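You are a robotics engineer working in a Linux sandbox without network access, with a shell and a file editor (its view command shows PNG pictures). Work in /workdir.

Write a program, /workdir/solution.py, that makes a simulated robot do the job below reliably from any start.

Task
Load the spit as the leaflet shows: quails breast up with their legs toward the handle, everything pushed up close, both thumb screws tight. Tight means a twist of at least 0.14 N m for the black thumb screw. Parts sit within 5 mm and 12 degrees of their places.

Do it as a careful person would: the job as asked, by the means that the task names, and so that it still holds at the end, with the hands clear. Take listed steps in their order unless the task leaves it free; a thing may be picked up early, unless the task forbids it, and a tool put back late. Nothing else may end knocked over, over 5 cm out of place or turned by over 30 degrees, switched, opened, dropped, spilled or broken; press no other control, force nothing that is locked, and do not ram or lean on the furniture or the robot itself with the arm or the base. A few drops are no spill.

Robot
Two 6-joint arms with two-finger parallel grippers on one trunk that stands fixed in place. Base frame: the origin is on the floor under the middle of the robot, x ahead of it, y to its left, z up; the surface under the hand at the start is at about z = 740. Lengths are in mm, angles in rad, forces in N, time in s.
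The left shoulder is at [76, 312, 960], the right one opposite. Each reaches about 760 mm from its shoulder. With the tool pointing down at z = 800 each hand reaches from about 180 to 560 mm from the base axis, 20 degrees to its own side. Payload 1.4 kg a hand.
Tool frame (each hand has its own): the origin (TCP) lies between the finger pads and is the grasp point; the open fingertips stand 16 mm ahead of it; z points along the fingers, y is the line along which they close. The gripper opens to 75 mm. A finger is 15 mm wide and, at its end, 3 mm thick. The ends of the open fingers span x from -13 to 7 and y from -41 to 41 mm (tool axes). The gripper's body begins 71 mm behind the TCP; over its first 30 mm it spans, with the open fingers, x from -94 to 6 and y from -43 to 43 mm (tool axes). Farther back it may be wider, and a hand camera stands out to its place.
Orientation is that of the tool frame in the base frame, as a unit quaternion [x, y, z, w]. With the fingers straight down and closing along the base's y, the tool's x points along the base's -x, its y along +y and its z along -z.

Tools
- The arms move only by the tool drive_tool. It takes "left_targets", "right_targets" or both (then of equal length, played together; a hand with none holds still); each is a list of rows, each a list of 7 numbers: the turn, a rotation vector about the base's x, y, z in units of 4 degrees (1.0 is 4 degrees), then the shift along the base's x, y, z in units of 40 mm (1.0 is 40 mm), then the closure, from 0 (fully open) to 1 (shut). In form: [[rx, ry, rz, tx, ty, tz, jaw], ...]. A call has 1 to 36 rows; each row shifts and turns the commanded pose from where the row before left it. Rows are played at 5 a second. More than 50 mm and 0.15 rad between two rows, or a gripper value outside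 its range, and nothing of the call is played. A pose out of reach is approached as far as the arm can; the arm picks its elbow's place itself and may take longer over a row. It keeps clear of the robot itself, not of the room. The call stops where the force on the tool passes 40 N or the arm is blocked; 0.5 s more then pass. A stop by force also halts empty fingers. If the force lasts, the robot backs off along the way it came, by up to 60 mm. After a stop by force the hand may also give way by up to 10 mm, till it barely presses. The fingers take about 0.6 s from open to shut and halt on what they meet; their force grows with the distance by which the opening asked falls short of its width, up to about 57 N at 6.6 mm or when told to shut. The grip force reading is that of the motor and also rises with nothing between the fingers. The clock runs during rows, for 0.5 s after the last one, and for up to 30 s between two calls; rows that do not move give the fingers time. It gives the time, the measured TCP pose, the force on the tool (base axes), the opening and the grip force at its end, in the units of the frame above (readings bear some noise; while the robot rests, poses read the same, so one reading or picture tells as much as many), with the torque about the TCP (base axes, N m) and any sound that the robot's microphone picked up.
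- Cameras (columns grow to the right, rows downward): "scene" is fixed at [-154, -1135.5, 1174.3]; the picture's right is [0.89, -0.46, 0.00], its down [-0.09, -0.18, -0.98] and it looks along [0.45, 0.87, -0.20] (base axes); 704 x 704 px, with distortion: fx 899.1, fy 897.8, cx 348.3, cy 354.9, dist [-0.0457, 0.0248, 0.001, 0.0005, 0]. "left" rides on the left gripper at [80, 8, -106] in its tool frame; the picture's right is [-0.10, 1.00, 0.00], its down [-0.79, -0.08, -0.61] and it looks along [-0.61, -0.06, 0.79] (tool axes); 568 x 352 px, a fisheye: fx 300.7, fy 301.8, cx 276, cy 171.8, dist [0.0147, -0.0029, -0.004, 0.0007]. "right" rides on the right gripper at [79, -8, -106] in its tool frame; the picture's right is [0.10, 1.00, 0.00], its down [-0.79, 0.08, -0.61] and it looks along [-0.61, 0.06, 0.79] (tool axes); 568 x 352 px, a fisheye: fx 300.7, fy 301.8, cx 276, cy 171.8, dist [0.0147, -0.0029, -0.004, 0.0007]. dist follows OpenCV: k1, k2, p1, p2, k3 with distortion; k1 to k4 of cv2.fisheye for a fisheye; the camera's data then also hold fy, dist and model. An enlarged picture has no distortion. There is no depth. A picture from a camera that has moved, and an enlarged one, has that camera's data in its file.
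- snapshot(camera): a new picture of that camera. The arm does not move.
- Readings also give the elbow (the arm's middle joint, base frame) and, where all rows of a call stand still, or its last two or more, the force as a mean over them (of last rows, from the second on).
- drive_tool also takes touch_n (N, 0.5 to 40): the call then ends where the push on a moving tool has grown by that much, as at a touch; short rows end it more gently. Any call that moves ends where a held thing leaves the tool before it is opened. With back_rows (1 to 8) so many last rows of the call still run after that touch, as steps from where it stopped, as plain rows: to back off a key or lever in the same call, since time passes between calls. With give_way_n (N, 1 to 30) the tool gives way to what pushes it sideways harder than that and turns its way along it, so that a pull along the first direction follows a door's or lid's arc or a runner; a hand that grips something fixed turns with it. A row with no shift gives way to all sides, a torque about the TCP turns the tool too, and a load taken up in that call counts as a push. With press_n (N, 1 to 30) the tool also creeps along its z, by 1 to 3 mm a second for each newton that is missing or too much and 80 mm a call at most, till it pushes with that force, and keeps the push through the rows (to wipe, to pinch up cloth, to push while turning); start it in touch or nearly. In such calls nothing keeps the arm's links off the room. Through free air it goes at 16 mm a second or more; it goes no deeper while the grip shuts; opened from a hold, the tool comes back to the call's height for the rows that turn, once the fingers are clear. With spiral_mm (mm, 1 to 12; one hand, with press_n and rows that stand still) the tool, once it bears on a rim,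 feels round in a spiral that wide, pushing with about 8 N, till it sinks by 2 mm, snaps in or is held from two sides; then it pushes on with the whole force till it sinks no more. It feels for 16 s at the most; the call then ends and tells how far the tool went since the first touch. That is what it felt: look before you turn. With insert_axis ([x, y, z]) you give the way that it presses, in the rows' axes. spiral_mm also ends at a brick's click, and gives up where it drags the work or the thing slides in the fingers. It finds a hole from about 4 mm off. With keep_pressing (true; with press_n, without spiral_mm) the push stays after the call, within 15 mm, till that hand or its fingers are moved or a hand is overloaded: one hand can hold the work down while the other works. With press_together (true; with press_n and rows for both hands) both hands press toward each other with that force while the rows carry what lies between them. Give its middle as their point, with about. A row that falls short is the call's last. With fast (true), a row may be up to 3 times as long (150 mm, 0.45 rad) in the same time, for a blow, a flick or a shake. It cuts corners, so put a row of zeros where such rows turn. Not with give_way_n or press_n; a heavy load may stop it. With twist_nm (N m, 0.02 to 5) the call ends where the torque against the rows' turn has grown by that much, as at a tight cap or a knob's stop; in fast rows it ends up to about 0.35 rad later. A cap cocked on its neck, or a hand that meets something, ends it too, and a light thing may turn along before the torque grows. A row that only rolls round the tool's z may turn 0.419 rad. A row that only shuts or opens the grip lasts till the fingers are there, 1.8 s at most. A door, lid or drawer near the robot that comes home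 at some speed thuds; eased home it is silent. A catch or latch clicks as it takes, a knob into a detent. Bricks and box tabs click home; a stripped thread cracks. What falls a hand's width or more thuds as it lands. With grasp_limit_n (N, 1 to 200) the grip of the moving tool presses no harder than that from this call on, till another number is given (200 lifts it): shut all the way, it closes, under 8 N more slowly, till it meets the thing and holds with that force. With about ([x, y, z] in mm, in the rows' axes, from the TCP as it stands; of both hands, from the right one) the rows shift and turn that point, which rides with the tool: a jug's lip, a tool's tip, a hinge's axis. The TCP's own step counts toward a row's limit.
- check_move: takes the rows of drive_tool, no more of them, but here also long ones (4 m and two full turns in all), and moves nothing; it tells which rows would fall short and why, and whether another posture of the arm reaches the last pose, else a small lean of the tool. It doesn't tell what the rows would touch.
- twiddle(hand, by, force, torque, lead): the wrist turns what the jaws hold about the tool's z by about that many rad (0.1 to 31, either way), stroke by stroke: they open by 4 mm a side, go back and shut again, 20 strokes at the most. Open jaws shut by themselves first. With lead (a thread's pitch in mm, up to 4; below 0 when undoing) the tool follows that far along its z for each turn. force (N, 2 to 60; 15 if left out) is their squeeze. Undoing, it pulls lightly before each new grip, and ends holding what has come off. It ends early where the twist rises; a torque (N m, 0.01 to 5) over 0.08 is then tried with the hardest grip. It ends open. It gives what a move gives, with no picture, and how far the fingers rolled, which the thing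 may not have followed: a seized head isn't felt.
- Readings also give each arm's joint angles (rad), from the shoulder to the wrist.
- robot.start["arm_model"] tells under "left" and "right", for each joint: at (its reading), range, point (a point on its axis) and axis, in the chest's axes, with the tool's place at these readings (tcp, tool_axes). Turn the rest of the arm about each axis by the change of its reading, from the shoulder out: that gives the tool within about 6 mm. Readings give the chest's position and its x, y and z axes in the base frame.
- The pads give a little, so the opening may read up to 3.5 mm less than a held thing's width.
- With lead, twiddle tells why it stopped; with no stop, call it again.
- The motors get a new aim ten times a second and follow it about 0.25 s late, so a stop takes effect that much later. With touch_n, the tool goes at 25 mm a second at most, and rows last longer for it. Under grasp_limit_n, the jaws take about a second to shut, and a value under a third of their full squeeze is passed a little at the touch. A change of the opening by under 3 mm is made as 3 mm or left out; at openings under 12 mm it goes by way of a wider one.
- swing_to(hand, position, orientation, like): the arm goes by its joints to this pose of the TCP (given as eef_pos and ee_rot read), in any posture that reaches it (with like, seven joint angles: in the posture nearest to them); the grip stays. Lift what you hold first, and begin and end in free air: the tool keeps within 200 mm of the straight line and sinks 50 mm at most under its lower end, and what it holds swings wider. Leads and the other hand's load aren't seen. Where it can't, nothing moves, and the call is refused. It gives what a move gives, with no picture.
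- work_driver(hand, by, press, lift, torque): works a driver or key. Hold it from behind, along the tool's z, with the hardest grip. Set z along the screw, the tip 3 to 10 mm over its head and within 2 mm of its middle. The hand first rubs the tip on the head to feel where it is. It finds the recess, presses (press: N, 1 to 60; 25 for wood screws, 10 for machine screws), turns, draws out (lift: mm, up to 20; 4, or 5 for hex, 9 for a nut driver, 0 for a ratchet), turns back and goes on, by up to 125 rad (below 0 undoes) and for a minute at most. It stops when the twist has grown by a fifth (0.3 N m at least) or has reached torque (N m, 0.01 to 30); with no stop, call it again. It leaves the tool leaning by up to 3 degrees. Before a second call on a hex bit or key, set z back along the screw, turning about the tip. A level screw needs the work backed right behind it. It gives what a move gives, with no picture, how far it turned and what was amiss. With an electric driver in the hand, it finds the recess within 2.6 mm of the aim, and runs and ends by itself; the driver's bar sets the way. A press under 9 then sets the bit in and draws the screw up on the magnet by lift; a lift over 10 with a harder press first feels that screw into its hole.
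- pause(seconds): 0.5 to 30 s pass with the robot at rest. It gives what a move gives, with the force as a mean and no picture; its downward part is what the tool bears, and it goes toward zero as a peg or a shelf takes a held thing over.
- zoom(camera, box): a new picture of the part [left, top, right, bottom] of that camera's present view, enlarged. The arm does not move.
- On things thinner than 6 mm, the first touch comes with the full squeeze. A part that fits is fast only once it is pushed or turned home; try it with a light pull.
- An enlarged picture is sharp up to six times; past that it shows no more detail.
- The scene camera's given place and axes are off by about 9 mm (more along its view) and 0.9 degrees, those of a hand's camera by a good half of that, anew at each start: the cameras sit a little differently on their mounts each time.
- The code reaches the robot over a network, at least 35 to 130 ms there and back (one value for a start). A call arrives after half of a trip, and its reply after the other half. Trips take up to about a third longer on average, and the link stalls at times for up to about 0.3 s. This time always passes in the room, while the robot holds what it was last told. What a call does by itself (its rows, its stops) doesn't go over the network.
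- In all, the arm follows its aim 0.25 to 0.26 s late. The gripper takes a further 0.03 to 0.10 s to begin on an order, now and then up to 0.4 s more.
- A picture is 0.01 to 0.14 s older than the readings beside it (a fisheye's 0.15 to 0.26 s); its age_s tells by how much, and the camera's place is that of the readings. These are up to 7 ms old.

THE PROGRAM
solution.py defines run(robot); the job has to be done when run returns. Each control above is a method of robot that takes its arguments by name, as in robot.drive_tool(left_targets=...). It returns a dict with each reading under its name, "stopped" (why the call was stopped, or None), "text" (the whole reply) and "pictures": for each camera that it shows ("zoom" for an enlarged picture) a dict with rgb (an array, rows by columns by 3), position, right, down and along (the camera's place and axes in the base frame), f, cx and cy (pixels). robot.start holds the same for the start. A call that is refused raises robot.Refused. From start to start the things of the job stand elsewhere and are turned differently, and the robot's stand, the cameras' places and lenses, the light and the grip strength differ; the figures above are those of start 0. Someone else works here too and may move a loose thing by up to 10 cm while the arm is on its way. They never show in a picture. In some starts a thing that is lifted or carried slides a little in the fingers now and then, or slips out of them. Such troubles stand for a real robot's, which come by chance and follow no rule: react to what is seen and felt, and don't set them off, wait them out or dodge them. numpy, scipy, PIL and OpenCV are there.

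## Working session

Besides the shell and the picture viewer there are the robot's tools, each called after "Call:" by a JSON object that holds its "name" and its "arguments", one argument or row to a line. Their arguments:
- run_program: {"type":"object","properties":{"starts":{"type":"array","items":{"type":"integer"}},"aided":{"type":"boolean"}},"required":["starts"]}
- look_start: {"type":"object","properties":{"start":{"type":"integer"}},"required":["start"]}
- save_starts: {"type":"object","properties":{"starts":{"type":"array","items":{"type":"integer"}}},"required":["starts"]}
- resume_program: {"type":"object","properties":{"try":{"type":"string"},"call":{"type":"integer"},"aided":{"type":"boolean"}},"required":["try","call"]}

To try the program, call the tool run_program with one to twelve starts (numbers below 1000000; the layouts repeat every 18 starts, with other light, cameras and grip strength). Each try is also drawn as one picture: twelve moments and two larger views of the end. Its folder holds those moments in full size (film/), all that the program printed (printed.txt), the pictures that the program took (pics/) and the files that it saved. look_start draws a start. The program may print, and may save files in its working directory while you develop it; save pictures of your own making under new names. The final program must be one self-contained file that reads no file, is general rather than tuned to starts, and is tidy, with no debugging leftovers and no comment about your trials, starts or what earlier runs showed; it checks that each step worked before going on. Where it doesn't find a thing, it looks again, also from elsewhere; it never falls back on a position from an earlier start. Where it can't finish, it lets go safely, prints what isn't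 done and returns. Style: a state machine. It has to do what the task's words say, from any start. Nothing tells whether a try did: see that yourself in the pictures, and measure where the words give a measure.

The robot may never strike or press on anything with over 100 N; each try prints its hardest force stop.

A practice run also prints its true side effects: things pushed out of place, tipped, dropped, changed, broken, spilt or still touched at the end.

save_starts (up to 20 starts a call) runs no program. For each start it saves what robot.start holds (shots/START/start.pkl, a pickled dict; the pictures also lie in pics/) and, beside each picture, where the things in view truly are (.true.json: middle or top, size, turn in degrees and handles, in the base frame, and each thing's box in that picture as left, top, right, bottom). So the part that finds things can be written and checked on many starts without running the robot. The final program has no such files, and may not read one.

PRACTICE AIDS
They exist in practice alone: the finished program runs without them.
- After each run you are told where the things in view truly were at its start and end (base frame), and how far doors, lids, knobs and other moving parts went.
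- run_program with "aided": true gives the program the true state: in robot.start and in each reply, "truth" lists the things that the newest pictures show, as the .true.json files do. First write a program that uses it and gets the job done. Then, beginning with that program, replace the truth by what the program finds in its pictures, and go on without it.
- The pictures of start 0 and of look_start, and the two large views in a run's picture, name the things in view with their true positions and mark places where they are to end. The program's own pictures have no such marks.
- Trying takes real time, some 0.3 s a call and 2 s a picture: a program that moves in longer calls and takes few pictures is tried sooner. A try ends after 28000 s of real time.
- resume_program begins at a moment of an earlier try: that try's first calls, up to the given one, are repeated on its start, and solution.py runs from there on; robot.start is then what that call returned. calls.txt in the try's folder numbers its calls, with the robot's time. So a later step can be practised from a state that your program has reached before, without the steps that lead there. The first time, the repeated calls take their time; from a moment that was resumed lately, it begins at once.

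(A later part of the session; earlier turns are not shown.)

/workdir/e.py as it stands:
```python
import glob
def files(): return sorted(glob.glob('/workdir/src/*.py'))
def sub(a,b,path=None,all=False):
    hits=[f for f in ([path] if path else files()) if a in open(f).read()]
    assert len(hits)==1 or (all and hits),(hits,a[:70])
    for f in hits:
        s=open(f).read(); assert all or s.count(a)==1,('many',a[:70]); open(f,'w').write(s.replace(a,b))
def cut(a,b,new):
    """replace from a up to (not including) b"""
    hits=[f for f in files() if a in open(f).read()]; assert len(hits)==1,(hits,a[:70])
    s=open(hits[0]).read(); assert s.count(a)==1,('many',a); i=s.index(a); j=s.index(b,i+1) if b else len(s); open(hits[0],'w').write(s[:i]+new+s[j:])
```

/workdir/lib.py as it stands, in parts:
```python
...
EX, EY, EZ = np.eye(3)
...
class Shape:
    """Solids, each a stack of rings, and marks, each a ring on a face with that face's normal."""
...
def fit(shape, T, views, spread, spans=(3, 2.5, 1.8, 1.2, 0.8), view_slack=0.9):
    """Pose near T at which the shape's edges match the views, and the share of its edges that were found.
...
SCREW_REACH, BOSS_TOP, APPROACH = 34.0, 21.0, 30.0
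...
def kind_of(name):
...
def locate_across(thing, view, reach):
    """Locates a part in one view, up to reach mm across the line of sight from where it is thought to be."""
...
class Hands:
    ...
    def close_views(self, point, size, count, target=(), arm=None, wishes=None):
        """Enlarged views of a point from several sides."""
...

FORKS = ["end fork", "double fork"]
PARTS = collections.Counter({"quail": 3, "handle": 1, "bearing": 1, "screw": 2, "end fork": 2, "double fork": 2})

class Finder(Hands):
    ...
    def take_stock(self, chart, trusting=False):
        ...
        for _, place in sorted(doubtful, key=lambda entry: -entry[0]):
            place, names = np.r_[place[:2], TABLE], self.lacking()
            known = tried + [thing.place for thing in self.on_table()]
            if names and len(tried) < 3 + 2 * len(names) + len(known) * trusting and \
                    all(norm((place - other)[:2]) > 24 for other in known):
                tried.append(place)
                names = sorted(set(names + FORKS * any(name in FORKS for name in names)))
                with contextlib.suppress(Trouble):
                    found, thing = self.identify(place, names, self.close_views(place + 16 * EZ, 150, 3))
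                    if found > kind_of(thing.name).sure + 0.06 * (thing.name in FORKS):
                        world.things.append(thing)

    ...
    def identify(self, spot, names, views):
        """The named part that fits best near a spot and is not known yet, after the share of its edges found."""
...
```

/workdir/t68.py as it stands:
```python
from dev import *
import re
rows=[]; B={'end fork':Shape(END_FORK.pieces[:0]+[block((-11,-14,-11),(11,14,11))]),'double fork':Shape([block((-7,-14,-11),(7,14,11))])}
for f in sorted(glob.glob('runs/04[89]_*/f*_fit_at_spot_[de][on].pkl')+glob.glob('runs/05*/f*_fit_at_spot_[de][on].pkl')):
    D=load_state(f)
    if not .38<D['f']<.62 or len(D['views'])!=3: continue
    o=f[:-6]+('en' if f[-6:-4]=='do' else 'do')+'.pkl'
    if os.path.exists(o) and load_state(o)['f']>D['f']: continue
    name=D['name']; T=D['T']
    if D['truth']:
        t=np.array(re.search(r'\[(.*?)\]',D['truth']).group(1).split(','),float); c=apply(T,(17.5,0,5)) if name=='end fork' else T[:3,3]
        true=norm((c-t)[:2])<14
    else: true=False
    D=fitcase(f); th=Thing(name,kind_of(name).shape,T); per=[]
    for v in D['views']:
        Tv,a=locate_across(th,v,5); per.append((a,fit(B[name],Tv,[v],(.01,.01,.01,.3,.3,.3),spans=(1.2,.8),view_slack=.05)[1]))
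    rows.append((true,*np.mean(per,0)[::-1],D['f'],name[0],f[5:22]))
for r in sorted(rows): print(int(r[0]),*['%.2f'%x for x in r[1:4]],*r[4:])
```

```bash
cd /workdir && cat src/d_shapes.py src/e_fit.py src/g_parts.py
```

```text
# ---------------------------------------------------------------------------
# Shapes: stacks of convex slices, used for seeing things and for keeping clear of them
# ---------------------------------------------------------------------------
def square(x, half_y, half_z, y=0.0, z=0.0):
    """A rectangular ring across the x axis."""
    return np.array([(x, y + a * half_y, z + b * half_z) for a, b in ((1, 1), (-1, 1), (-1, -1), (1, -1))], float)


def lathe(profile, sides=20, y=0.0):
    """Rings round the x axis from pairs of place and radius."""
    angles = (np.arange(sides) + 0.5) * 2 * np.pi / sides
    return np.array([np.c_[np.full(sides, x), y + r * np.cos(angles), r * np.sin(angles)] for x, r in profile])


def upright(rings):
    """Rings round the x axis, stood up so that they run round the z axis."""
    return np.asarray(rings)[..., [1, 2, 0]]


def block(low, high):
    middle, half = (np.array(high) + low) / 2, (np.array(high) - low) / 2
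    return np.array([square(x, half[1], half[2], middle[1], middle[2]) for x in (low[0], high[0])])


class Shape:
    """Solids, each a stack of rings, and marks, each a ring on a face with that face's normal."""

    def __init__(self, solids, marks=(), spacing=2.5):
        self.slices, self.pieces, edges = [], [], []
        for rings in map(np.asarray, solids):
            middles = rings.mean(1)
            along = unit(np.cross(rings[0, 1] - rings[0, 0], rings[0, 2] - rings[0, 1]))
            along *= np.sign(along @ (middles[-1] - middles[0]))
            ahead = np.roll(rings, -1, 1)
            faces = unit(np.cross(ahead[1:] - rings[:-1], rings[1:] - ahead[:-1]))
            faces *= np.sign(((rings[1:] - middles[1:, None]) * faces).sum(-1))[..., None]
            caps = np.tile(along, (1, rings.shape[1], 1))
            layers = np.concatenate([-caps, faces, caps])
            edges += zip(*(a.reshape(-1, 3) for a in (rings, ahead, layers[:-1], layers[1:])))
            edges += zip(*(a.reshape(-1, 3) for a in (rings[:-1], rings[1:], faces, np.roll(faces, 1, 1))))
            for k, sides in enumerate(faces):
                normals = np.r_[sides, [-along, along]]
                self.pieces.append(rings[k:k + 2].reshape(-1, 3))
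                self.slices.append((normals, (normals * np.r_[rings[k], middles[k:k + 2]]).sum(1)))
        for ring, normal in marks:
            edges += [(a, b, normal, normal) for a, b in zip(ring, np.roll(ring, -1, 0))]
        start, end, one, other = (np.array(column, float) for column in zip(*edges))
        counts = np.ceil(norm(end - start) / spacing).astype(int)
        index = np.repeat(np.arange(len(counts)), counts)
        shares = np.concatenate([(np.arange(n) + 0.5) / n for n in counts])
        self.points = start[index] + (end - start)[index] * shares[:, None]
        self.tangents, self.faces = unit(end - start)[index], np.array([one[index], other[index]])
        bend = self.faces.prod(0).sum(1)
        self.sharp = (bend < 0.8) | (bend > 0.99999)
        self.corners = np.unique(np.r_[start, end], axis=0)
        self.hull = np.r_[self.corners, self.points[self.sharp]]
        self.low, self.high = self.corners.min(0), self.corners.max(0)

    def clearance(self, points, enough):
        """About how far the nearest point lies outside the shape, if that is less than enough."""
        near = points[((points > self.low - enough) & (points < self.high + enough)).all(1)]
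        if not len(near):
            return enough
        return min(enough, *((near @ normals.T - levels).max(1).min() for normals, levels in self.slices))

    def hides(self, points, eye, grow=-0.3):
        """Which points lie behind the shape, as seen from eye."""
        hidden = np.zeros(len(points), bool)
        for normals, levels in self.slices:
            outside, rate = points @ normals.T - levels - grow, (eye - points) @ normals.T
            crossing = -outside / np.where(np.abs(rate) < 1e-9, 1e-9, rate)
            hidden |= np.where(rate < 0, crossing, 0).max(1, initial=0) < np.where(rate >= 0, crossing, 1).min(1)
        return hidden

    def outline(self, eye):
        """The edge points that show from eye, and their tangents."""
        front = (self.faces * (eye - self.points)).sum(-1) > 0
        index = np.flatnonzero((front[0] != front[1]) | (self.sharp & front[0]))
        index = index[~self.hides(self.points[index], eye)]
        return self.points[index], self.tangents[index]


class Fleshy(Shape):
    """A rough solid whose outline is that of chains of balls (x, y, z, radius), mirrored in y."""

    def __init__(self, solids, chains):
        super().__init__(solids, spacing=6)
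        balls = np.concatenate([np.linspace(a, b, int(norm(np.subtract(a, b)) / 2.5) + 2)
                                for chain in chains for a, b in zip(chain, chain[1:])])
        self.balls = np.unique(np.r_[balls, balls * [1, -1, 1, 1]], axis=0)

    def outline(self, eye):
        centres, radii = self.balls[:, :3], self.balls[:, 3]
        sight = unit(centres - eye)
        counts = (radii * 3).astype(int)
        ball = np.repeat(np.arange(len(radii)), counts)
        angles = np.concatenate([np.arange(n) * 2 * np.pi / n for n in counts])[:, None]
        sideways = unit(np.cross(sight, EX + 0.3 * EY))
        outward = sideways[ball] * np.cos(angles) + np.cross(sight, sideways)[ball] * np.sin(angles)
        points = centres[ball] + outward * radii[ball, None]
        rays, limits = unit(points - eye), np.sqrt(1 - ((radii - 0.12) / norm(centres - eye)) ** 2)
        free = np.arange(len(points))
        for some in (slice(None, None, 6), slice(None)):
            free = free[~(rays[free] @ sight[some].T > limits[some]).any(1)]
        return points[free], np.cross(outward, sight[ball])[free]


def tine(start, end, y):
    return lathe([(start, 1.5), (end - np.sign(end) * 7, 1.5), (end, 0.5)], 8, y)


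def hole_rims(half_length, half):
    return [(square(half_length, half, half), EX), (square(-half_length, half, half), -EX)]


def finger(side):
    return Shape([upright([square(z, (6.5 - back) / 2, thick / 2, (6.5 + back) / 2, side * thick / 2)
                           for z, back, thick in ((16, -5, 3), (-11, -32, 8), (-33, -65, 15), (-44, -94, 21),
                                                  (-75, -94, 24))])], spacing=5)


# Parts: x runs along the hole (for a screw: toward its tip) and z is up.
BEARING = Shape([lathe([(-11.8, 16), (-6, 16), (-4, 13.5), (4, 13.5), (6, 16), (11.8, 16)], 24)], hole_rims(11.8, 6.5))
END_FORK = Shape([block((-11, -14, -11), (11, 14, 11)), upright(lathe([(11, 7), (21, 7)])),
                  tine(11, 46, 10.5), tine(11, 46, -10.5)],
                 hole_rims(11, 7) + [(upright(lathe([(21, 3.25)], 10))[0], EZ)])
DOUBLE_FORK = Shape([block((-7, -14, -11), (7, 14, 11))] +
                    [tine(7 * way, 42 * way, y) for way in (1, -1) for y in (10.5, -10.5)], hole_rims(7, 7))
SCREW = Shape([lathe([(-7, 12.3), (7, 12.3)], 24), lathe([(7, 5.5), (25, 5.5)], 16), lathe([(25, 2.5), (34, 2.5)], 10)])
HANDLE = Shape([lathe([(-50, 14.4), (-34, 14.4)], 8), lathe([(-34, 14.1), (45, 14.1), (50, 11)], 8)],
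               [(square(-50, 6.5, 6.5), -EX)], spacing=4)
BORE = Shape([], [(square(0, 6.5, 6.5), -EX)], spacing=0.7)
QUAIL = Fleshy([lathe([(-47, 19), (-35, 27), (22, 27), (47, 13)], 10) + 5.5 * EZ], [
    [(-35.6, 14.5, 4.4, 7.2), (-23, 7.6, 0.8, 17.4), (0.1, 4.5, -2, 15.8), (27, 1.1, -6.8, 12.2)],           # flank
    [(-36, 9.9, 18.5, 9.2), (-24.4, 7.5, 19.9, 12.3), (-16.1, 8.7, 20.1, 11), (-8.6, 9.5, 19.3, 9.6)],       # breast
    [(-33.1, 11.6, 12.4, 9.1), (-14, 10.1, 11, 11.1)],                                                       # side
    [(10, 2.9, 12, 10.9), (20.2, 2.7, 10, 7.7)],                                                             # belly
    [(5.9, 15.6, 15.1, 11.7), (16.9, 16.1, 14.3, 8.5), (26.9, 13.3, 16, 7.1), (38.8, 9.2, 11.6, 4.1),
     (43.3, 7.5, 9.8, 4.4)],                                                                                 # leg
    [(5.8, 11.4, -7.4, 14.2), (16.2, 10.3, -4.2, 14.3)],                                                     # thigh
    [(26.9, 10.5, 0.6, 5.6), (37.5, 6.6, 2.6, 4.6)],                                                         # hip
    [(-21.9, 23.5, -3.4, 3.2), (-13.6, 24.9, -5.3, 3.9), (-25.1, 24.2, -9.7, 2.7), (-39.6, 21.7, -15.4, 3)],  # wing
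    [(-33.3, 11.5, -5.7, 5.1), (-38.8, 7.1, -5.8, 2.7)],                                                     # shoulder
    [(-42.9, 5.4, -11.5, 3.8), (-42.9, 0.9, -12.9, 4.5)],                                                    # neck
    [(30.1, 0, -7.7, 9), (40.3, 0, -10.1, 4.5)]])                                                            # tail

# Furniture. The stand's origin is the middle of its collar's face; x runs along the rod.
ROD_HEIGHT, ROD_LENGTH, POINT_LENGTH = 80.0, 448.0, 15.0
STAND = Shape([block((-89, -49.5, -ROD_HEIGHT), (0, 49.5, -70)), block((-73.5, -20.5, -70), (-14, 20.5, 21.5)),
               lathe([(-14, 13), (0, 13)]), upright(lathe([(37, 18), (49, 18)], 9)) - [44, 0, 0],
               block((-125, -4, -4), (-73.5, 4, 4))], spacing=5)
COLLAR = Shape([block((-40, -20.5, -60), (-14, 20.5, 21.5)), lathe([(-14, 13), (0, 13)]), block((0, -4, -4), (50, 4, 4))])
ROD = Shape([[square(0, 4, 4), square(ROD_LENGTH - POINT_LENGTH, 4, 4), square(ROD_LENGTH, 1, 1)]], spacing=4)
ROD_END = Shape([[square(-60, 4, 4), square(-POINT_LENGTH, 4, 4), square(0, 1, 1)]], spacing=2)
HOLDER = Shape([block((-55, -25, -9), (55, 25, 9))], spacing=6)
TRAY = Shape([block((-200, -57.5, -7), (200, 57.5, -3))] +
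             [block((-200, y - 2, -3), (200, y + 2, 7)) for y in (-55.5, 55.5)] +
             [block((x - 2, -57.5, -3), (x + 2, 57.5, 7)) for x in (-198, 198)], spacing=10)
LEAFLET = Shape([[np.array([(x, 0, 0), (x, 192, 0), (x, 192, 264), (x, 136, 264)], float) for x in (-210, 210)]],
                spacing=15)

# The robot: its base in the base frame, its hand in the tool frame.
ROBOT_BASE = Shape([block((-200, -465, 600), (160, 465, 862)), block((-200, -70, 862), (60, 70, 1400))] +
                   [block((-10, y - 65, 862), (125, y + 65, 1000)) for y in (-300, 300)], spacing=25)
FINGERS = {1: finger(1), -1: finger(-1)}
PALM = Shape([block((-94, -43, -101), (7, 43, -71)), upright(lathe([(-200, 32), (-101, 32)], 8)) - [44, 0, 0],
              block((-20, -12, -122), (75, 12, -108)), block((66, -24, -130), (102, 24, -94))], spacing=10)
WRIST = Shape([block((-105, -58, -250), (20, 58, -65))], spacing=25)

# ---------------------------------------------------------------------------
# Fitting shapes to the edges in pictures
# ---------------------------------------------------------------------------
def sample(image, pixels):
    flat = np.asarray(pixels, np.float32).reshape(-1, pixels.shape[-2], 2)
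    return cv2.remap(image, flat, None, cv2.INTER_LINEAR, borderMode=cv2.BORDER_REPLICATE).reshape(
        pixels.shape[:-1] + image.shape[2:])


def edges_in_view(shape, T, view):
    """The visible edge points: places, pixels and the edges' normals in the picture."""
    points, tangents = shape.outline(apply(inverse(T), view.eye))
    points = apply(T, points)
    pixels = view.project(points)
    along = view.project(points + 0.5 * tangents @ T[:3, :3].T) - pixels
    keep = view.shows(pixels, 4) & (norm(along) > 0.12 * view.scale(T[:3, 3]))
    for thing in view.screens:
        keep[keep] = ~thing.hides(points[keep], view.eye)
    return points[keep], pixels[keep], unit(along[keep])[:, ::-1] * [1, -1]


def edge_offsets(view, pixels, normals, span):
    """For each pixel, how far along its normal the likeliest edge lies, and how clear that edge is."""
    blur = max(0.9, span / 7)
    steps = np.arange(-np.ceil(span / blur * 1.5), np.ceil(span / blur * 1.5) + 1) * blur / 1.5
    slopes = sample(view.slopes(blur), pixels[:, None] + steps[:, None] * normals[:, None]).reshape(
        len(pixels), len(steps), 2, 3)
    across = norm(np.einsum("nskc,nk->nsc", slopes, normals))
    aslant = norm(np.einsum("nskc,nk->nsc", slopes, normals[:, ::-1] * [1, -1]))
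    strength = np.maximum(across - 1.5 * aslant, 0)
    before, here, after = across[:, :-2], across[:, 1:-1], across[:, 2:]
    clear = (strength ** 2 / (strength ** 2 + FAINT_EDGE ** 2))[:, 1:-1] * ((here > before) & (here >= after))
    best = (clear * (strength[:, 1:-1] + 1e-6) ** 0.25 * np.exp(-(steps[1:-1] / span) ** 2 * 1.5)).argmax(1)
    before, here, after, clear = (a[np.arange(len(best)), best] for a in (before, here, after, clear))
    finer = np.clip((after - before) / np.maximum(4 * here - 2 * before - 2 * after, 1e-9), -0.5, 0.5)
    return steps[best + 1] + finer * blur / 1.5, clear


FAINT_EDGE = 0.012


def fit(shape, T, views, spread, spans=(3, 2.5, 1.8, 1.2, 0.8), view_slack=0.9):
    """Pose near T at which the shape's edges match the views, and the share of its edges that were found.

    spread is how far the pose may stray: turns about and shifts along the shape's axes."""
    first = T
    shifts = np.zeros((len(views), 2))
    found = 0.0
    for span in spans:
        size = 6 + shifts.size
        weights = np.r_[np.asarray(spread, float) ** -2, np.full(shifts.size, view_slack ** -2)]
        matrix = np.diag(weights)
        slope = -weights * np.r_[difference(inverse(first) @ T, np.eye(4)), shifts.ravel()]
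        lines = []
        for i, view in enumerate(views):
            points, pixels, normals = edges_in_view(shape, T, view)
            if len(points) < 8:
                continue
            scale = view.scale(T[:3, 3])
            offsets, clear = edge_offsets(view, pixels + shifts[i] * scale, normals, max(span * scale, 2.0))
            moved = np.stack([((view.project(points + axis) - pixels) * normals).sum(1) for axis in T[:3, :3].T], 1)
            rows = np.zeros((len(points), size))
            rows[:, :3], rows[:, 3:6] = np.cross(apply(inverse(T), points), moved) / scale, moved / scale
            rows[:, 6 + 2 * i:8 + 2 * i] = normals
            lines.append(np.c_[rows, offsets / scale, clear, np.full(len(points), max(0.35 * span, 0.8 / scale))])
        if not lines:
            return T, 0.0
        lines = np.concatenate(lines)
        rows, offsets, clear, noise = lines[:, :size], *lines[:, size:].T
        step = np.zeros(size)
        for _ in range(4):
            agree = clear / (1 + ((offsets - rows @ step) / noise) ** 2) ** 2
            weighted = rows.T * agree / (3 * noise) ** 2
            step = np.linalg.solve(matrix + weighted @ rows, slope + weighted @ offsets)
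        T = T @ pose(turn(step[:3]), step[3:6])
        shifts += step[6:].reshape(-1, 2)
        found = np.mean(clear * (np.abs(offsets - rows @ step) < 1.5 * noise))
    return T, found


@functools.lru_cache(maxsize=14)
def edge_maps(view, shrink):
    """For eight edge directions, how near each pixel of the shrunk picture is to such an edge, less the clutter."""
    blind = view.blind[::shrink, ::shrink]
< truncated lines 255-262 >
...th)))
    clear = (crest & ~blind) * strength ** 2 / (strength ** 2 + faint ** 2)
    maps = []
    for k in range(8):
        near = clear * cv2.pow(np.cos(angle - k * np.pi / 8), 14)
        near = cv2.GaussianBlur(cv2.dilate(near, np.ones((3, 3), np.uint8)), (0, 0), 0.8)
        maps.append(np.pad(100 * (near - 0.7 * cv2.blur(near, (31, 31))), 1).round().astype(np.int8))
    return np.array(maps)


def grid(reach, step=2.0):
    """Shifts that fill a box with the given half sizes."""
    axes = [np.arange(-(r // step), r // step + 1) * step for r in reach]
    return np.stack(np.meshgrid(*axes), -1).reshape(-1, 3)


def match(shape, T, shifts, views):
    """How well the shape's edges match the views at T, for each of the shifts."""
    total, weight = np.zeros(len(shifts)), 1e-9
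    for view in views:
        _, pixels, normals = edges_in_view(shape, T, view)
        if len(pixels) < 8:
            continue
        every = len(pixels) // 90 + 1
        shrink = max(1, int(view.scale(T[:3, 3]) / 1.2))
        maps = edge_maps(view, shrink)
        moves = np.rint((view.project(T[:3, 3] + shifts) - view.project(T[:3, 3])) / shrink).clip(-999, 999).astype(int)
        _, first, back = np.unique(moves @ [1, 2048], return_index=True, return_inverse=True)
        spots, moves = np.rint(pixels[::every] / shrink).astype(np.int32) + 1, moves[first].astype(np.int32)
        bins = np.rint(np.arctan2(normals[::every, 1], normals[::every, 0]) * 8 / np.pi).astype(int) % 8
        _, height, width = maps.shape
        rows = (spots[:, 1:] + moves[:, 1]).clip(0, height - 1) + (bins[:, None] * height).astype(np.int32)
        scores = maps.take(rows * width + (spots[:, :1] + moves[:, 0]).clip(0, width - 1))
        total += scores.sum(0, dtype=np.int32)[back] * (0.01 * len(pixels) / len(spots))
        weight += len(pixels)
    return total / weight


def search(shape, guesses, shifts, views, spread, best_of=3, **options):
    """The best fit among the guesses, each tried with all the shifts."""
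    tried = []
    for T in guesses:
        scores = match(shape, T, shifts, views) - 0.001 * norm(shifts)
        tried.append((scores.max(), shifted(T, shifts[scores.argmax()])))
    tried.sort(key=lambda entry: -entry[0])
    return max((fit(shape, T, views, spread, **options) for _, T in tried[:best_of]), key=lambda result: result[1])


# ---------------------------------------------------------------------------
# The parts and the ways to hold them
# ---------------------------------------------------------------------------
Grip = collections.namedtuple("Grip", "T width cost spare give", defaults=(18.0, 0.0))
Grip.__doc__ = """T: the tool's pose in the part's frame; spare: how much wider than the part the fingers open;
give: how much narrower the part gets as the fingers turn it square to them."""
Hold = collections.namedtuple("Hold", "middle axis round width cost")
Hold.__doc__ = """A place to grip: the fingers close along the axis, or across it where the place is round."""
Kind = collections.namedtuple("Kind", "shape rests half squeeze sure alike holds mounts")
Kind.__doc__ = """rests: its poses on a table, the usual one first; half: half its length on the rod; sure: the share
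of its edges that tells it is there; alike: turns that leave it the same; mounts: grips for putting it on the spit."""
UNTURNED, HALF_TURN = np.eye(4), pose(turn(np.pi * EZ))
QUARTER_ROLLS = [pose(turn(k * np.pi / 2 * EX)) for k in range(4)]
SCREW_REACH, BOSS_TOP, APPROACH = 34.0, 21.0, 30.0


def grip(closing, approach, depth, width, cost=0.0, through=(0, 0, 0)):
    """The fingertips end depth mm past the point through."""
    R = axes_from(closing, approach)
    return Grip(pose(R, through + (depth - 16) * R[:, 2]), width, cost)


def corner_grips(width, tines=True):
    """The fingers close along the rod, above it and on the robot's side of it, clear of the rod and the tines."""
    found = []
    for tilt in (0.3, 0.42, 0.54, 0.66, 0.76, 0.9, 1.05):
        approach = np.array([0, np.sin(tilt), -np.cos(tilt)])
        depth = max(5.2 * (np.sin(tilt) + np.cos(tilt)) + 0.5, tines * (10.5 * np.sin(tilt) + 2.3))
        found.append(grip(-EX, approach, -depth, width, abs(tilt - 0.5), 2 * np.cross(-EX, approach)))
    return found


def side_grips(width, depth, rolls, through, spare=18.0):
    """The fingers close across the rod; way -1 has the camera on the stand's side."""
    return [grip(turn(roll * EX) @ EY * -way, turn(roll * EX) @ turn(lean * EY) @ -EZ, depth, width,
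                 min(roll, 0.8) + abs(lean) + 0.1 * way, through)._replace(spare=spare)
            for way in (1, -1) for roll in rolls for lean in (0.0, 0.3, -0.3, 0.6)]


def fingertips(name):
    """Shut fingers that push on the back of a part with their tips."""
    options = []
    for option in corner_grips(0, name != "bearing"):
        T = backed(shifted(option.T, (kind_of(name).half + 3.2) * EX), -9 if name == "handle" else 0)
        options.append(option._replace(T=turned(T, -0.22 * T[:3, 0], apply(T, (0, 0, 16))), spare=0))
    return options


def knob_grip(tilt):
    """In the screw's frame: the fingers hold the knob and lean by tilt from the screw's axis."""
    return grip(-EY, np.cos(tilt) * EX - np.sin(tilt) * EZ, 5, 24.5, 0.5 * tilt)


def standing(knob, azimuth):
    """Pose of an upright screw whose knob grips point toward the azimuth."""
    back = -np.array([np.cos(azimuth), np.sin(azimuth), 0.0])
    return pose(np.c_[-EZ, np.cross(back, -EZ), back], knob)


def fork_holds(length, tine_places):
    """Across a fork's block, along it at its middle or at a corner, and on a tine."""
    return ([Hold((0, 0, 0), EY, False, 28, 0), Hold((0, 0, 0), EX, False, length, 0.2)] +
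            [Hold((0, y, z), EX, False, length, 0.6) for y in (-9, 9) for z in (-7.5, 7.5)] +
            [Hold((x, y, 0), EX, True, 3, 2.5) for x in tine_places for y in (-10.5, 10.5)])


def resting(height, vector=(0, 0, 0)):
    return pose(turn(vector), height * EZ)


@functools.cache
def kind_of(name):
    middle, flips, square_turn = (0, 0, 0), (UNTURNED, HALF_TURN), np.pi / 2
    if name == "bearing":
        return Kind(BEARING, [resting(15), resting(15, np.pi / 4 * EX), resting(12, square_turn * EY)], 12, 30, 0.45,
                    [a @ b for a in QUARTER_ROLLS for b in flips],
                    [Hold(middle, EX, False, 24, 0), Hold(middle, EX, True, 30, 0.3)], corner_grips(24, False))
    if name == "end fork":
        return Kind(END_FORK, [resting(11), resting(14, square_turn * EX), resting(14, -square_turn * EX),
                               resting(11, -square_turn * EY), resting(21, np.pi * EX),
                               pose(turn(0.42 * EY) @ turn(np.pi * EX), 22 * EZ)],
                    11, 40, 0.45, [UNTURNED],
                    fork_holds(22, (26, 36)) + [Hold((0, 0, 17), EZ, True, 14, 1.0), Hold((21, 0, 0), EY, False, 24, 1.2)],
                    corner_grips(22))
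    if name == "double fork":
        return Kind(DOUBLE_FORK, [resting(11), resting(14, square_turn * EX)], 7, 40, 0.45,
                    [a @ b for a in QUARTER_ROLLS[::2] for b in flips],
                    fork_holds(14, (-32, -22, 22, 32)) + [Hold((x, 0, 0), EY, False, 24, 1.2) for x in (-19, 19)] +
                    [Hold(middle, EZ, False, 22, 0.1)],
                    corner_grips(14))
    if name == "handle":
        return Kind(HANDLE, [resting(13.3), resting(13.3, np.pi / 4 * EX)], 50, 50, 0.35, QUARTER_ROLLS,
                    [Hold((x, 0, 0), EX, True, 27, abs(x) / 35) for x in (0, -20, 20, -38, 38)],
                    side_grips(27, 7, (0.0, np.pi / 4, square_turn), (8, 0, 0)))
    if name == "quail":
        sides = [resting(height, pitch * EY) @ rolled(way * roll) for way in (1, -1)
                 for height, roll, pitch in ((28, 1.08, 0), (29, 1.85, -0.17), (31, 2.55, 0))]
        return Kind(QUAIL, [resting(21.5), *sides, resting(31, np.pi * EX)], 47, 16, 0.38, [UNTURNED],
                    [Hold((-6, 0, 1), EY, False, 54, 0), Hold((-6, 0, 5), EX, True, 54, 1.0)],
                    side_grips(56, 13, (0.0, 0.2, 0.35), (-4, 0, 4)) + side_grips(56, 7, (0.42,), (-4, 0, 5), 14) +
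                    side_grips(56, 13, (0.55, 0.7, 0.85), (4, 0, 4)))
    return Kind(SCREW, [resting(12.3), resting(13.8, 0.35 * EY), resting(34, square_turn * EY),
                        resting(7, -square_turn * EY)], 0, 14, 0.45, [pose(turn(k * np.pi / 6 * EX)) for k in range(12)],
                [Hold(middle, EX, True, 24.5, 0), Hold(middle, EX, False, 14, 0.8), Hold((18, 0, 0), EX, True, 11, 0.8)],
                [knob_grip(tilt) for tilt in (0.3, 0.55, 0.8, 0.95, 1.1)])


def present_rest(name, T):
    """The rest, turned as the part is, into which it comes when it is let go at T."""
    kind = kind_of(name)
    return max((rest @ alike for rest in kind.rests for alike in kind.alike), key=lambda rest: rest[2, :3] @ T[2, :3])


def next_rests(thing):
    """How a part is to be laid: in its usual way or, if it lies upside down, first on its side."""
    rests = kind_of(thing.name).rests
    if thing.name in ("quail", "end fork") and thing.T[2, 2] < -0.5:
        return [rest for rest in rests if abs(rest[2, 1]) > 0.85]
    return [present_rest(thing.name, thing.T)] if thing.name == "handle" else rests[:2 if thing.name == "bearing" else 1]


def is_toppled(thing):
    return all(thing.T[2, :3] @ (rest @ alike)[2, :3] < 0.9
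               for rest in next_rests(thing) for alike in kind_of(thing.name).alike)


def view_size(thing):
    return 45 + (thing.shape.high - thing.shape.low).max()


def locate(name, guesses, shifts, views, spread):
    """The pose of a part near one of the guesses, and the share of its edges that were found."""
    best_of, spans = (5, (5, 5, 4, 4, 3, 3, 2.5, 2.5, 2, 2, 1.5, 1.2)) if name == "quail" else (3, (3, 2.5, 1.8, 1.2, 0.8))
    return search(kind_of(name).shape, guesses, shifts, views, spread, best_of, spans=spans,
                  view_slack=0.9 if len(views) > 1 else 0.05)


def locate_across(thing, view, reach):
    """Locates a part in one view, up to reach mm across the line of sight from where it is thought to be."""
    sight = unit(thing.place - view.eye)
    level = unit(np.cross(sight, EZ))
    shifts = grid([reach, reach, 0], 0.8) @ [level, np.cross(level, sight), sight]
    rolls, spread = ((0,), (0.01, 0.02, 0.02)) if thing.name == "screw" else ((0, -0.05, 0.05), (0.05, 0.01, 0.04))
    return locate(thing.name, swung(thing.T, thing.T[:3, 0], rolls), shifts, [view], spread + (2, 2, 2))


def tint_of(colours):
    """Brightness, red against green and green against blue."""
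    return np.log(colours + 25.0) @ np.array([[1 / 3, 1, 0], [1 / 3, -1, 1], [1 / 3, 0, -1]])


def is_black(T, views):
    """Whether the views show black, against the table, where a screw at T would have its knob."""
    tints = []
    for view in views:
        whole = tint_of(view.rgb[::8, ::8].reshape(-1, 3))
        hue = np.abs(whole[:, 1:]).max(1)
        plain = whole[hue <= max(0.2, np.percentile(hue, 20))]
        knob = tint_of(sample(view.rgb, view.project(apply(T, grid([4, 6, 6])))))
        tints.append(np.median(knob, 0) - np.median(plain[plain[:, 0] >= np.median(plain[:, 0])], 0))
    return (np.abs(np.median(tints, 0) - (-1.3, 0, 0)) < (0.75, 0.1, 0.12)).all()


def locate_lying(name, guesses, shifts, views, toppled):
    """Locates a part on the table, which may stray only a little from level."""
    roll = {"screw": 0.01, "bearing": 0.2, "handle": 0.2}.get(name, 0.2 if toppled else 0.03)
    T, found = locate(name, guesses, shifts, views, (roll, 0.1 if toppled or name == "screw" else 0.03, 0.1, 5, 5, 5))
    return T, found * (name != "screw" or is_black(T, views))


def fit_at_spot(name, spot, views, toppled):
    """Share of edges found and pose of the best fit of a part near a spot; if toppled, it may lie any way up."""
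    kind, fits = kind_of(name), []
    shifts = grid([18, 18, 12]) + 4 * EZ if name == "screw" else grid([18 if name == "bearing" else 30] * 2 + [10])
    for rests, upset in ((kind.rests[:1], False), (kind.rests[1:] * toppled, True)):
        if rests and not any(found > kind.sure + 0.2 for _, found in fits):
            guesses = [pose(turn(yaw * EZ), spot) @ rest for rest in rests for yaw in np.arange(24) * np.pi / 12]
            fits.append(locate_lying(name, guesses, shifts, views, upset))
            fits.append(locate_lying(name, swung(fits[-1][0], EZ, np.arange(-3, 4) * 0.05), grid([8, 8, 4]), views, upset))
    return max(fits, key=lambda result: result[1])[::-1]


def wrong_way_round(T, views):
    """Whether a handle at T would have its steel end where the views show wood."""
    redder = 0.0
    for view in views:
        facing = 13 * unit(apply(inverse(T), view.eye) * [0, 1, 1])
        pixels = view.project(apply(T, facing + np.outer([-45, -42, -39, 37, 40, 43], EX)))
        redness = np.log(sample(view.rgb, pixels) + 25.0) @ [1, 0, -1]
        redder += (np.median(redness[:3]) - np.median(redness[3:])) * view.shows(pixels).all()
    return redder > 0.1


def mouths_of(thing):
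    """Poses, facing inward, of the open ends of the square bore in a handle or a bearing."""
    flips = (UNTURNED, HALF_TURN) if thing.name == "bearing" else (UNTURNED,)
    return [thing.T @ flip @ pose(None, thing.shape.corners[:, 0].min() * EX) for flip in flips]


def bore_fits(thing, views):
    """For each view into a square bore: how well it fits as the thing is thought to lie, and rolled by an eighth."""
    return [[search(BORE, [T @ rolled(roll)], grid([0, 3, 3], 0.5) @ T[:3, :3].T, [view], (0.04, 0.01, 0.01, 1, 1, 1),
                    spans=(1.2, 0.8, 0.6), view_slack=0.05)[1] for roll in (0, np.pi / 4)]
            for T in mouths_of(thing) for view in views
            if unit(T[:3, 3] - view.eye) @ T[:3, 0] > 0.28 and view.shows(view.project(T[None, :3, 3]))[0]]


def settled(name, T):
    """The pose in which a part comes to rest on the table when it is let go at T."""
    rest = present_rest(name, T)
    R = T[:3, :3] @ rest[:3, :3].T
    return pose(turn(np.arctan2(R[1, 0] - R[0, 1], R[0, 0] + R[1, 1]) * EZ), np.r_[T[:2, 3], TABLE]) @ rest


def can_roll(thing):
    return thing.name in ("bearing", "handle") and abs(thing.T[2, 0]) < 0.5


def dragged(thing, shift):
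    """The pose of a part after its top is drawn along by a shift. A part that rolls goes half as far."""
    across = unit(np.cross(EZ, thing.T[:3, 0])) if can_roll(thing) else np.zeros(3)
    rolling = across * (across @ shift) / 2
    T = shifted(turned(thing.T, np.cross(EZ, rolling) / 14, thing.place), shift - rolling)
    return settled(thing.name, T) if can_roll(thing) else T


def swung(T, axis, angles, about=None):
    return [turned(T, angle * axis, T[:3, 3] if about is None else about) for angle in angles]


def rolled(angle):
    return pose(turn(angle * EX))


def backed(T, distance):
    return shifted(T, -distance * T[:3, 2])
```

```bash
cd /workdir && cat > ed26.py <<'EOF'
from e import *
sub('''def wrong_way_round(T, views):''','''def is_there(thing, found, views):
    """Whether a fit to close views tells that a part is there. Any long edge passes for a fork's tines,
    so a fork's block has to show by itself, unless the whole fit is very good."""
    if thing.name not in FORKS or not 0.44 < found < 0.58:
        return found > kind_of(thing.name).sure
    body = Shape([thing.shape.pieces[0].reshape(2, 4, 3)])
    return np.mean([fit(body, locate_across(thing, view, 5)[0], [view], (0.01, 0.01, 0.01, 0.3, 0.3, 0.3),
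                        spans=(1.2, 0.8), view_slack=0.05)[1] for view in views]) > (0.42 if found < 0.51 else 0.3)


def wrong_way_round(T, views):''')
sub('''                    found, thing = self.identify(place, names, self.close_views(place + 16 * EZ, 150, 3))
                    if found > kind_of(thing.name).sure + 0.06 * (thing.name in FORKS):''','''                    views = self.close_views(place + 16 * EZ, 150, 3)
                    found, thing = self.identify(place, names, views)
                    if is_there(thing, found, views):''')
sub('''FORKS = ["end fork", "double fork"]
PARTS''','PARTS')
sub('''SCREW_REACH, BOSS_TOP, APPROACH = 34.0, 21.0, 30.0
''','''SCREW_REACH, BOSS_TOP, APPROACH = 34.0, 21.0, 30.0
FORKS = ["end fork", "double fork"]
''')
EOF
python ed26.py && timeout 500 python t68.py
```

```text
0 0.00 0.00 0.43 d 054_start63/f0111
0 0.02 0.52 0.44 d 054_start49/f0787
0 0.03 0.53 0.45 d 054_start63/f0323
0 0.04 0.48 0.46 d 050_start24/f0091
0 0.05 0.39 0.38 d 054_start33/f0150
0 0.05 0.49 0.40 d 054_start49/f0523
0 0.05 0.44 0.41 d 054_start63/f0287
0 0.05 0.51 0.40 d 054_start36/f0232
0 0.06 0.52 0.50 d 054_start49/f0674
0 0.06 0.56 0.44 d 054_start49/f0664
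0 0.06 0.53 0.46 d 054_start49/f0514
0 0.06 0.50 0.42 d 054_start49/f0541
0 0.09 0.27 0.44 d 054_start49/f0228
0 0.09 0.53 0.50 d 048_start13/f0470
0 0.09 0.48 0.45 d 054_start49/f0532
0 0.10 0.41 0.43 d 048_start13/f0479
0 0.11 0.48 0.46 d 054_start63/f0314
0 0.14 0.57 0.54 d 054_start41/f0091
0 0.15 0.42 0.39 e 048_start2/f0984_
0 0.15 0.47 0.42 e 049_start15/f0947
0 0.18 0.44 0.43 d 054_start49/f0350
0 0.20 0.53 0.41 d 049_start15/f0147
0 0.25 0.54 0.44 e 054_start36/f0176
0 0.26 0.41 0.51 d 048_start2/f0129_
0 0.30 0.45 0.43 e 054_start49/f0797
0 0.32 0.46 0.41 d 054_start49/f0493
0 0.35 0.42 0.39 e 048_start1/f0328_
0 0.40 0.49 0.39 d 050_start24/f0102
0 0.43 0.52 0.43 e 049_start7/f0962_
0 0.52 0.53 0.43 e 048_start13/f0489
0 0.54 0.60 0.53 e 054_start42/f0953
1 0.21 0.52 0.43 d 054_start48/f0370
1 0.22 0.49 0.43 d 049_start13/f0258
1 0.46 0.61 0.56 d 054_start53/f0160
1 0.49 0.68 0.61 e 054_start42/f0963
1 0.50 0.67 0.59 d 048_start13/f0101
1 0.50 0.64 0.50 d 050_start45/f0120
1 0.52 0.56 0.52 d 054_start36/f0185
1 0.52 0.56 0.47 d 054_start36/f0128
1 0.54 0.63 0.58 d 054_start41/f0129
1 0.54 0.61 0.58 e 050_start34/f0119
1 0.55 0.69 0.61 d 049_start13/f0101
1 0.55 0.58 0.56 e 054_start36/f0166
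1 0.58 0.72 0.62 d 048_start11/f0101
1 0.58 0.66 0.56 e 054_start49/f0128
1 0.58 0.68 0.62 d 048_start12/f0148
1 0.58 0.62 0.62 d 050_start26/f0137
1 0.59 0.68 0.53 d 054_start49/f0119
1 0.59 0.62 0.55 e 048_start1/f0338_
1 0.59 0.61 0.57 e 050_start35/f0131
1 0.59 0.63 0.59 d 049_start4/f0358_
1 0.59 0.62 0.59 d 050_start45/f0129
1 0.59 0.66 0.52 d 049_start13/f0137
1 0.59 0.60 0.58 d 050_start26/f0110
1 0.61 0.64 0.58 d 048_start12/f0110
1 0.62 0.60 0.50 d 054_start49/f0110
1 0.62 0.62 0.59 e 048_start12/f0157
1 0.63 0.68 0.58 d 049_start8/f0119_
1 0.63 0.66 0.49 e 048_start13/f0137
1 0.63 0.65 0.54 e 054_start32/f0128
1 0.64 0.61 0.60 d 050_start28/f0101
1 0.64 0.70 0.59 e 054_start32/f0101
1 0.64 0.68 0.55 d 049_start0/f0348_
1 0.64 0.72 0.62 e 049_start1/f0110_
1 0.64 0.64 0.58 d 050_start34/f0128
1 0.64 0.60 0.51 e 050_start24/f0129
1 0.65 0.67 0.60 d 048_start14/f0121
1 0.65 0.66 0.61 d 049_start14/f0121
1 0.65 0.66 0.61 e 050_start23/f0130
1 0.66 0.68 0.61 d 050_start35/f0141
1 0.66 0.65 0.60 d 048_start10/f0101
1 0.66 0.63 0.49 d 048_start13/f0329
1 0.67 0.70 0.61 e 049_start13/f0110
1 0.67 0.76 0.58 d 050_start20/f0110
1 0.68 0.60 0.54 d 054_start36/f0367
1 0.68 0.63 0.55 e 049_start4/f0121_
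1 0.70 0.64 0.61 e 054_start36/f0137
1 0.70 0.69 0.60 e 048_start14/f0150
1 0.71 0.68 0.61 e 054_start63/f0101
1 0.71 0.63 0.43 d 048_start13/f0119
1 0.71 0.76 0.50 e 050_start31/f0137
1 0.71 0.64 0.47 e 054_start21/f0139
1 0.71 0.78 0.61 d 054_start48/f0110
1 0.71 0.73 0.62 e 048_start10/f0129
1 0.72 0.64 0.50 d 054_start49/f0361
1 0.72 0.65 0.55 d 049_start14/f0150
1 0.74 0.71 0.61 e 048_start13/f0128
1 0.74 0.74 0.60 e 054_start41/f0110
1 0.75 0.85 0.61 e 054_start42/f0998
1 0.75 0.66 0.56 e 049_start14/f0101
1 0.75 0.66 0.57 e 050_start26/f0128
1 0.75 0.68 0.61 e 049_start17/f0131
1 0.75 0.67 0.55 e 048_start14/f0101
1 0.76 0.72 0.59 d 048_start27/f0130
1 0.76 0.71 0.62 e 050_start22/f0119
1 0.77 0.65 0.57 e 050_start20/f0101
1 0.77 0.63 0.54 e 050_start24/f0149
1 0.77 0.73 0.59 d 050_start45/f0321
1 0.77 0.69 0.57 e 049_start14/f0130
1 0.77 0.72 0.54 e 048_start17/f0334
1 0.79 0.72 0.59 e 050_start35/f0121
1 0.79 0.68 0.53 d 050_start31/f0101
1 0.79 0.78 0.61 e 048_start13/f0644
1 0.79 0.67 0.53 d 048_start14/f0141
```

```bash
cd /workdir && ./S 054 63 195 460 200
```

```text
 197   observe screw 0.86 [361.6 7.1 752.4] y30.8 r[-0.0 -1.1 0.5] d[-4.8 -0.2 0.0] TRUE [377, 12, 752] y-59 t90
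 198 STATE clear bearing
 204   observe double fork 0.79 [578.9 13.1 750.0] y-133.2 r[-0.1 0.0 -0.1] d[1.0 0.1 -0.8] TRUE [583, 13, 751] y-133 t0
 204   transfer left c5.7 [-35.0 3.6 12.0] x[57.2 -2.0 3.4] z[3.9 28.6 -49.5] to [365.0 -130.0 751.0] x[-57.3 0.0 0.0] z[0.0 0.0 57.3] 0.1s
 209   last_look double fork 0.46 [574.5 12.6 749.6] y-135.3 r[0.0 -0.3 -2.1] d[3.5 -2.7 -1.1] TRUE [583, 13, 751] y-133 t0
 212 TROUBLE Trouble the fingers did not get hold of the double fork ['clear', 'transfer', 'lift', 'take', 'failure']
 212 STATE recover bearing
 225   observe double fork 0.61 [572.3 13.2 750.5] y-139.1 r[0.5 0.4 -5.9] d[4.5 -4.7 -0.2] TRUE [578, 12, 751] y-139 t0
 226 STATE clear bearing
 232   observe double fork 0.73 [573.7 12.8 751.0] y-139.0 r[-0.1 -0.2 0.1] d[-0.9 1.3 0.2] TRUE [578, 12, 751] y-139 t0
 232   transfer left c7.7 [-34.3 3.5 12.1] x[57.3 -0.6 1.0] z[1.2 28.6 -49.6] to [365.0 -130.0 751.0] x[-57.3 0.0 0.0] z[0.0 0.0 57.3] 0.1s
 234 !! drive_tool {'stopped': 'stopped in row 28 (left hand): the force on the tool passed its limit at 40 N (the readings are from after the stop)'}
 238   last_look double fork 0.49 [571.3 14.3 750.2] y-142.8 r[0.3 -0.5 -3.8] d[0.8 -2.7 -0.8] TRUE [578, 12, 751] y-139 t0
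 243   took left double fork 0.5 [-34.3 3.5 12.1] x[57.3 -0.6 1.0] z[1.2 28.6 -49.6]
 251   slide left 7.1/9.0 r[-0.0 -0.2 -0.2] d[0.3 -2.0 0.0] 0.5
 251   let_go double fork [271.4 -170.3 -70.8] x[-0.2 -57.3 -0.2] z[-0.1 -0.2 57.3]
 262   observe double fork 0.05 [365.2 -144.2 757.7] y165.6 r[0.1 0.0 -14.2] d[0.2 12.5 6.7] TRUE [578, 12, 751] y-141 t0
 262 TROUBLE Missing the double fork is not where it was 'clear', 'transfer', 'observe']
 262 TROUBLE Missing the double fork is not where it was put 'clear', 'transfer']
 263 STATE recover bearing
 272   observe double fork 0.03 [369.7 -129.5 751.9] y179.5 r[-0.0 -0.1 -0.3] d[-4.2 -2.3 0.9] TRUE [578, 12, 751] y-141 t0
 272 TROUBLE Missing the double fork is not where it was 'recover', 'observe']
 287   identify 4 [324.0 -186.0] 1 0.46 double fork [352.8 -171.1 744.2] x[-57.3 1.1 -0.3] z[1.1 57.3 -1.5] TRUE [578, 12, 751] y-141 t0
 287   identify 3 [318.0 -228.0] 1 0.39 double fork [316.5 -255.7 740.2] x[-0.4 57.3 0.0] z[-0.1 -0.0 57.3] TRUE [578, 12, 751] y-141 t0
 287   identify 5 [374.0 -184.0] 1 0.42 double fork [366.8 -170.9 747.1] x[-57.3 1.1 -0.1] z[1.1 57.1 4.5] TRUE [578, 12, 751] y-141 t0
 287   identify 3 [314.0 -206.0] 1 0.41 double fork [309.4 -226.6 751.3] x[-1.0 57.2 -2.7] z[57.3 1.0 -0.8] TRUE [578, 12, 751] y-141 t0
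 287   identify 4 [412.0 -202.0] 1 0.41 double fork [415.3 -221.3 744.2] x[-1.1 57.3 1.8] z[57.3 1.0 1.0] TRUE [578, 12, 751] y-141 t0
 296   identify 3 [352.8 -171.1] 2 0.28 end fork [322.7 -181.5 752.6] x[57.3 -0.3 -0.8] z[0.8 0.6 57.3] TRUE [503, -185, 756] y-62 t0
 305   identify 3 [309.4 -226.6] 2 0.30 double fork [303.2 -241.9 744.3] x[-0.7 -57.3 0.5] z[-57.3 0.8 1.8] TRUE [578, 12, 751] y-141 t0
 314   identify 3 [415.3 -221.3] 2 0.46 double fork [414.8 -230.0 748.5] x[-1.4 -57.3 0.1] z[-57.3 1.4 -0.4] TRUE [578, 12, 751] y-141 t0
 323   identify 3 [396.0 -186.0] 2 0.25 end fork [400.3 -191.4 743.6] x[-0.9 -57.3 0.5] z[0.2 0.5 57.3] TRUE [503, -185, 756] y-62 t0
 324 STATE search bearing
 417   identify 7 [556.0 0.0] 1 0.50 double fork [575.7 12.4 749.7] x[43.4 37.4 -0.0] z[0.2 -0.2 57.3] TRUE [578, 12, 751] y-141 t0
 417   identify 7 [314.0 -534.0] 1 0.54 double fork [349.1 -562.8 746.3] x[57.3 -1.7 0.9] z[-1.5 -56.6 -8.6] TRUE [578, 12, 751] y-141 t0
 417   identify 7 [584.0 -12.0] 1 0.55 double fork [574.8 11.7 749.8] x[-43.6 -37.2 -0.1] z[0.1 -0.2 57.3] TRUE [578, 12, 751] y-141 t0
 417   identify 7 [494.0 242.0] 1 0.43 double fork [487.7 204.1 744.8] x[-0.1 -57.3 -0.5] z[-56.5 0.1 -9.3] TRUE [493, 97, 751] y-68 t0
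 429   identify 3 [574.8 11.7] 2 0.71 double fork [574.5 13.0 750.7] x[44.4 36.2 -0.3] z[0.7 -0.3 57.3] TRUE [578, 12, 751] y-141 t0
 430 STATE clear bearing
 436   observe double fork 0.73 [574.0 12.1 751.8] y39.0 r[-0.4 0.0 -0.2] d[-1.0 -0.4 1.1] TRUE [578, 12, 751] y-141 t0
 436   transfer left c7.5 [34.0 -4.6 10.4] x[-57.3 -0.1 -0.1] z[0.1 -28.3 -49.8] to [365.0 -130.0 751.0] x[57.3 0.0 0.0] z[0.0 0.0 57.3] 0.1s
 439 !! drive_tool {'stopped': 'stopped in row 5 (left hand): the force on the tool passed its limit at 40 N (the readings are from after the stop)'}
 443   last_look double fork 0.58 [572.1 14.3 750.3] y39.2 r[0.3 -0.4 0.3] d[-0.1 3.1 -1.0] TRUE [578, 12, 751] y-141 t0
 449   settle miss 2.5 r[-0.3 0.4 -0.2] d[-0.2 -0.1 2.3] take
 450 TROUBLE Trouble the fingers did not get hold of the double fork ['clear', 'transfer', 'lift', 'take', 'failure']
 450 STATE recover bearing
```

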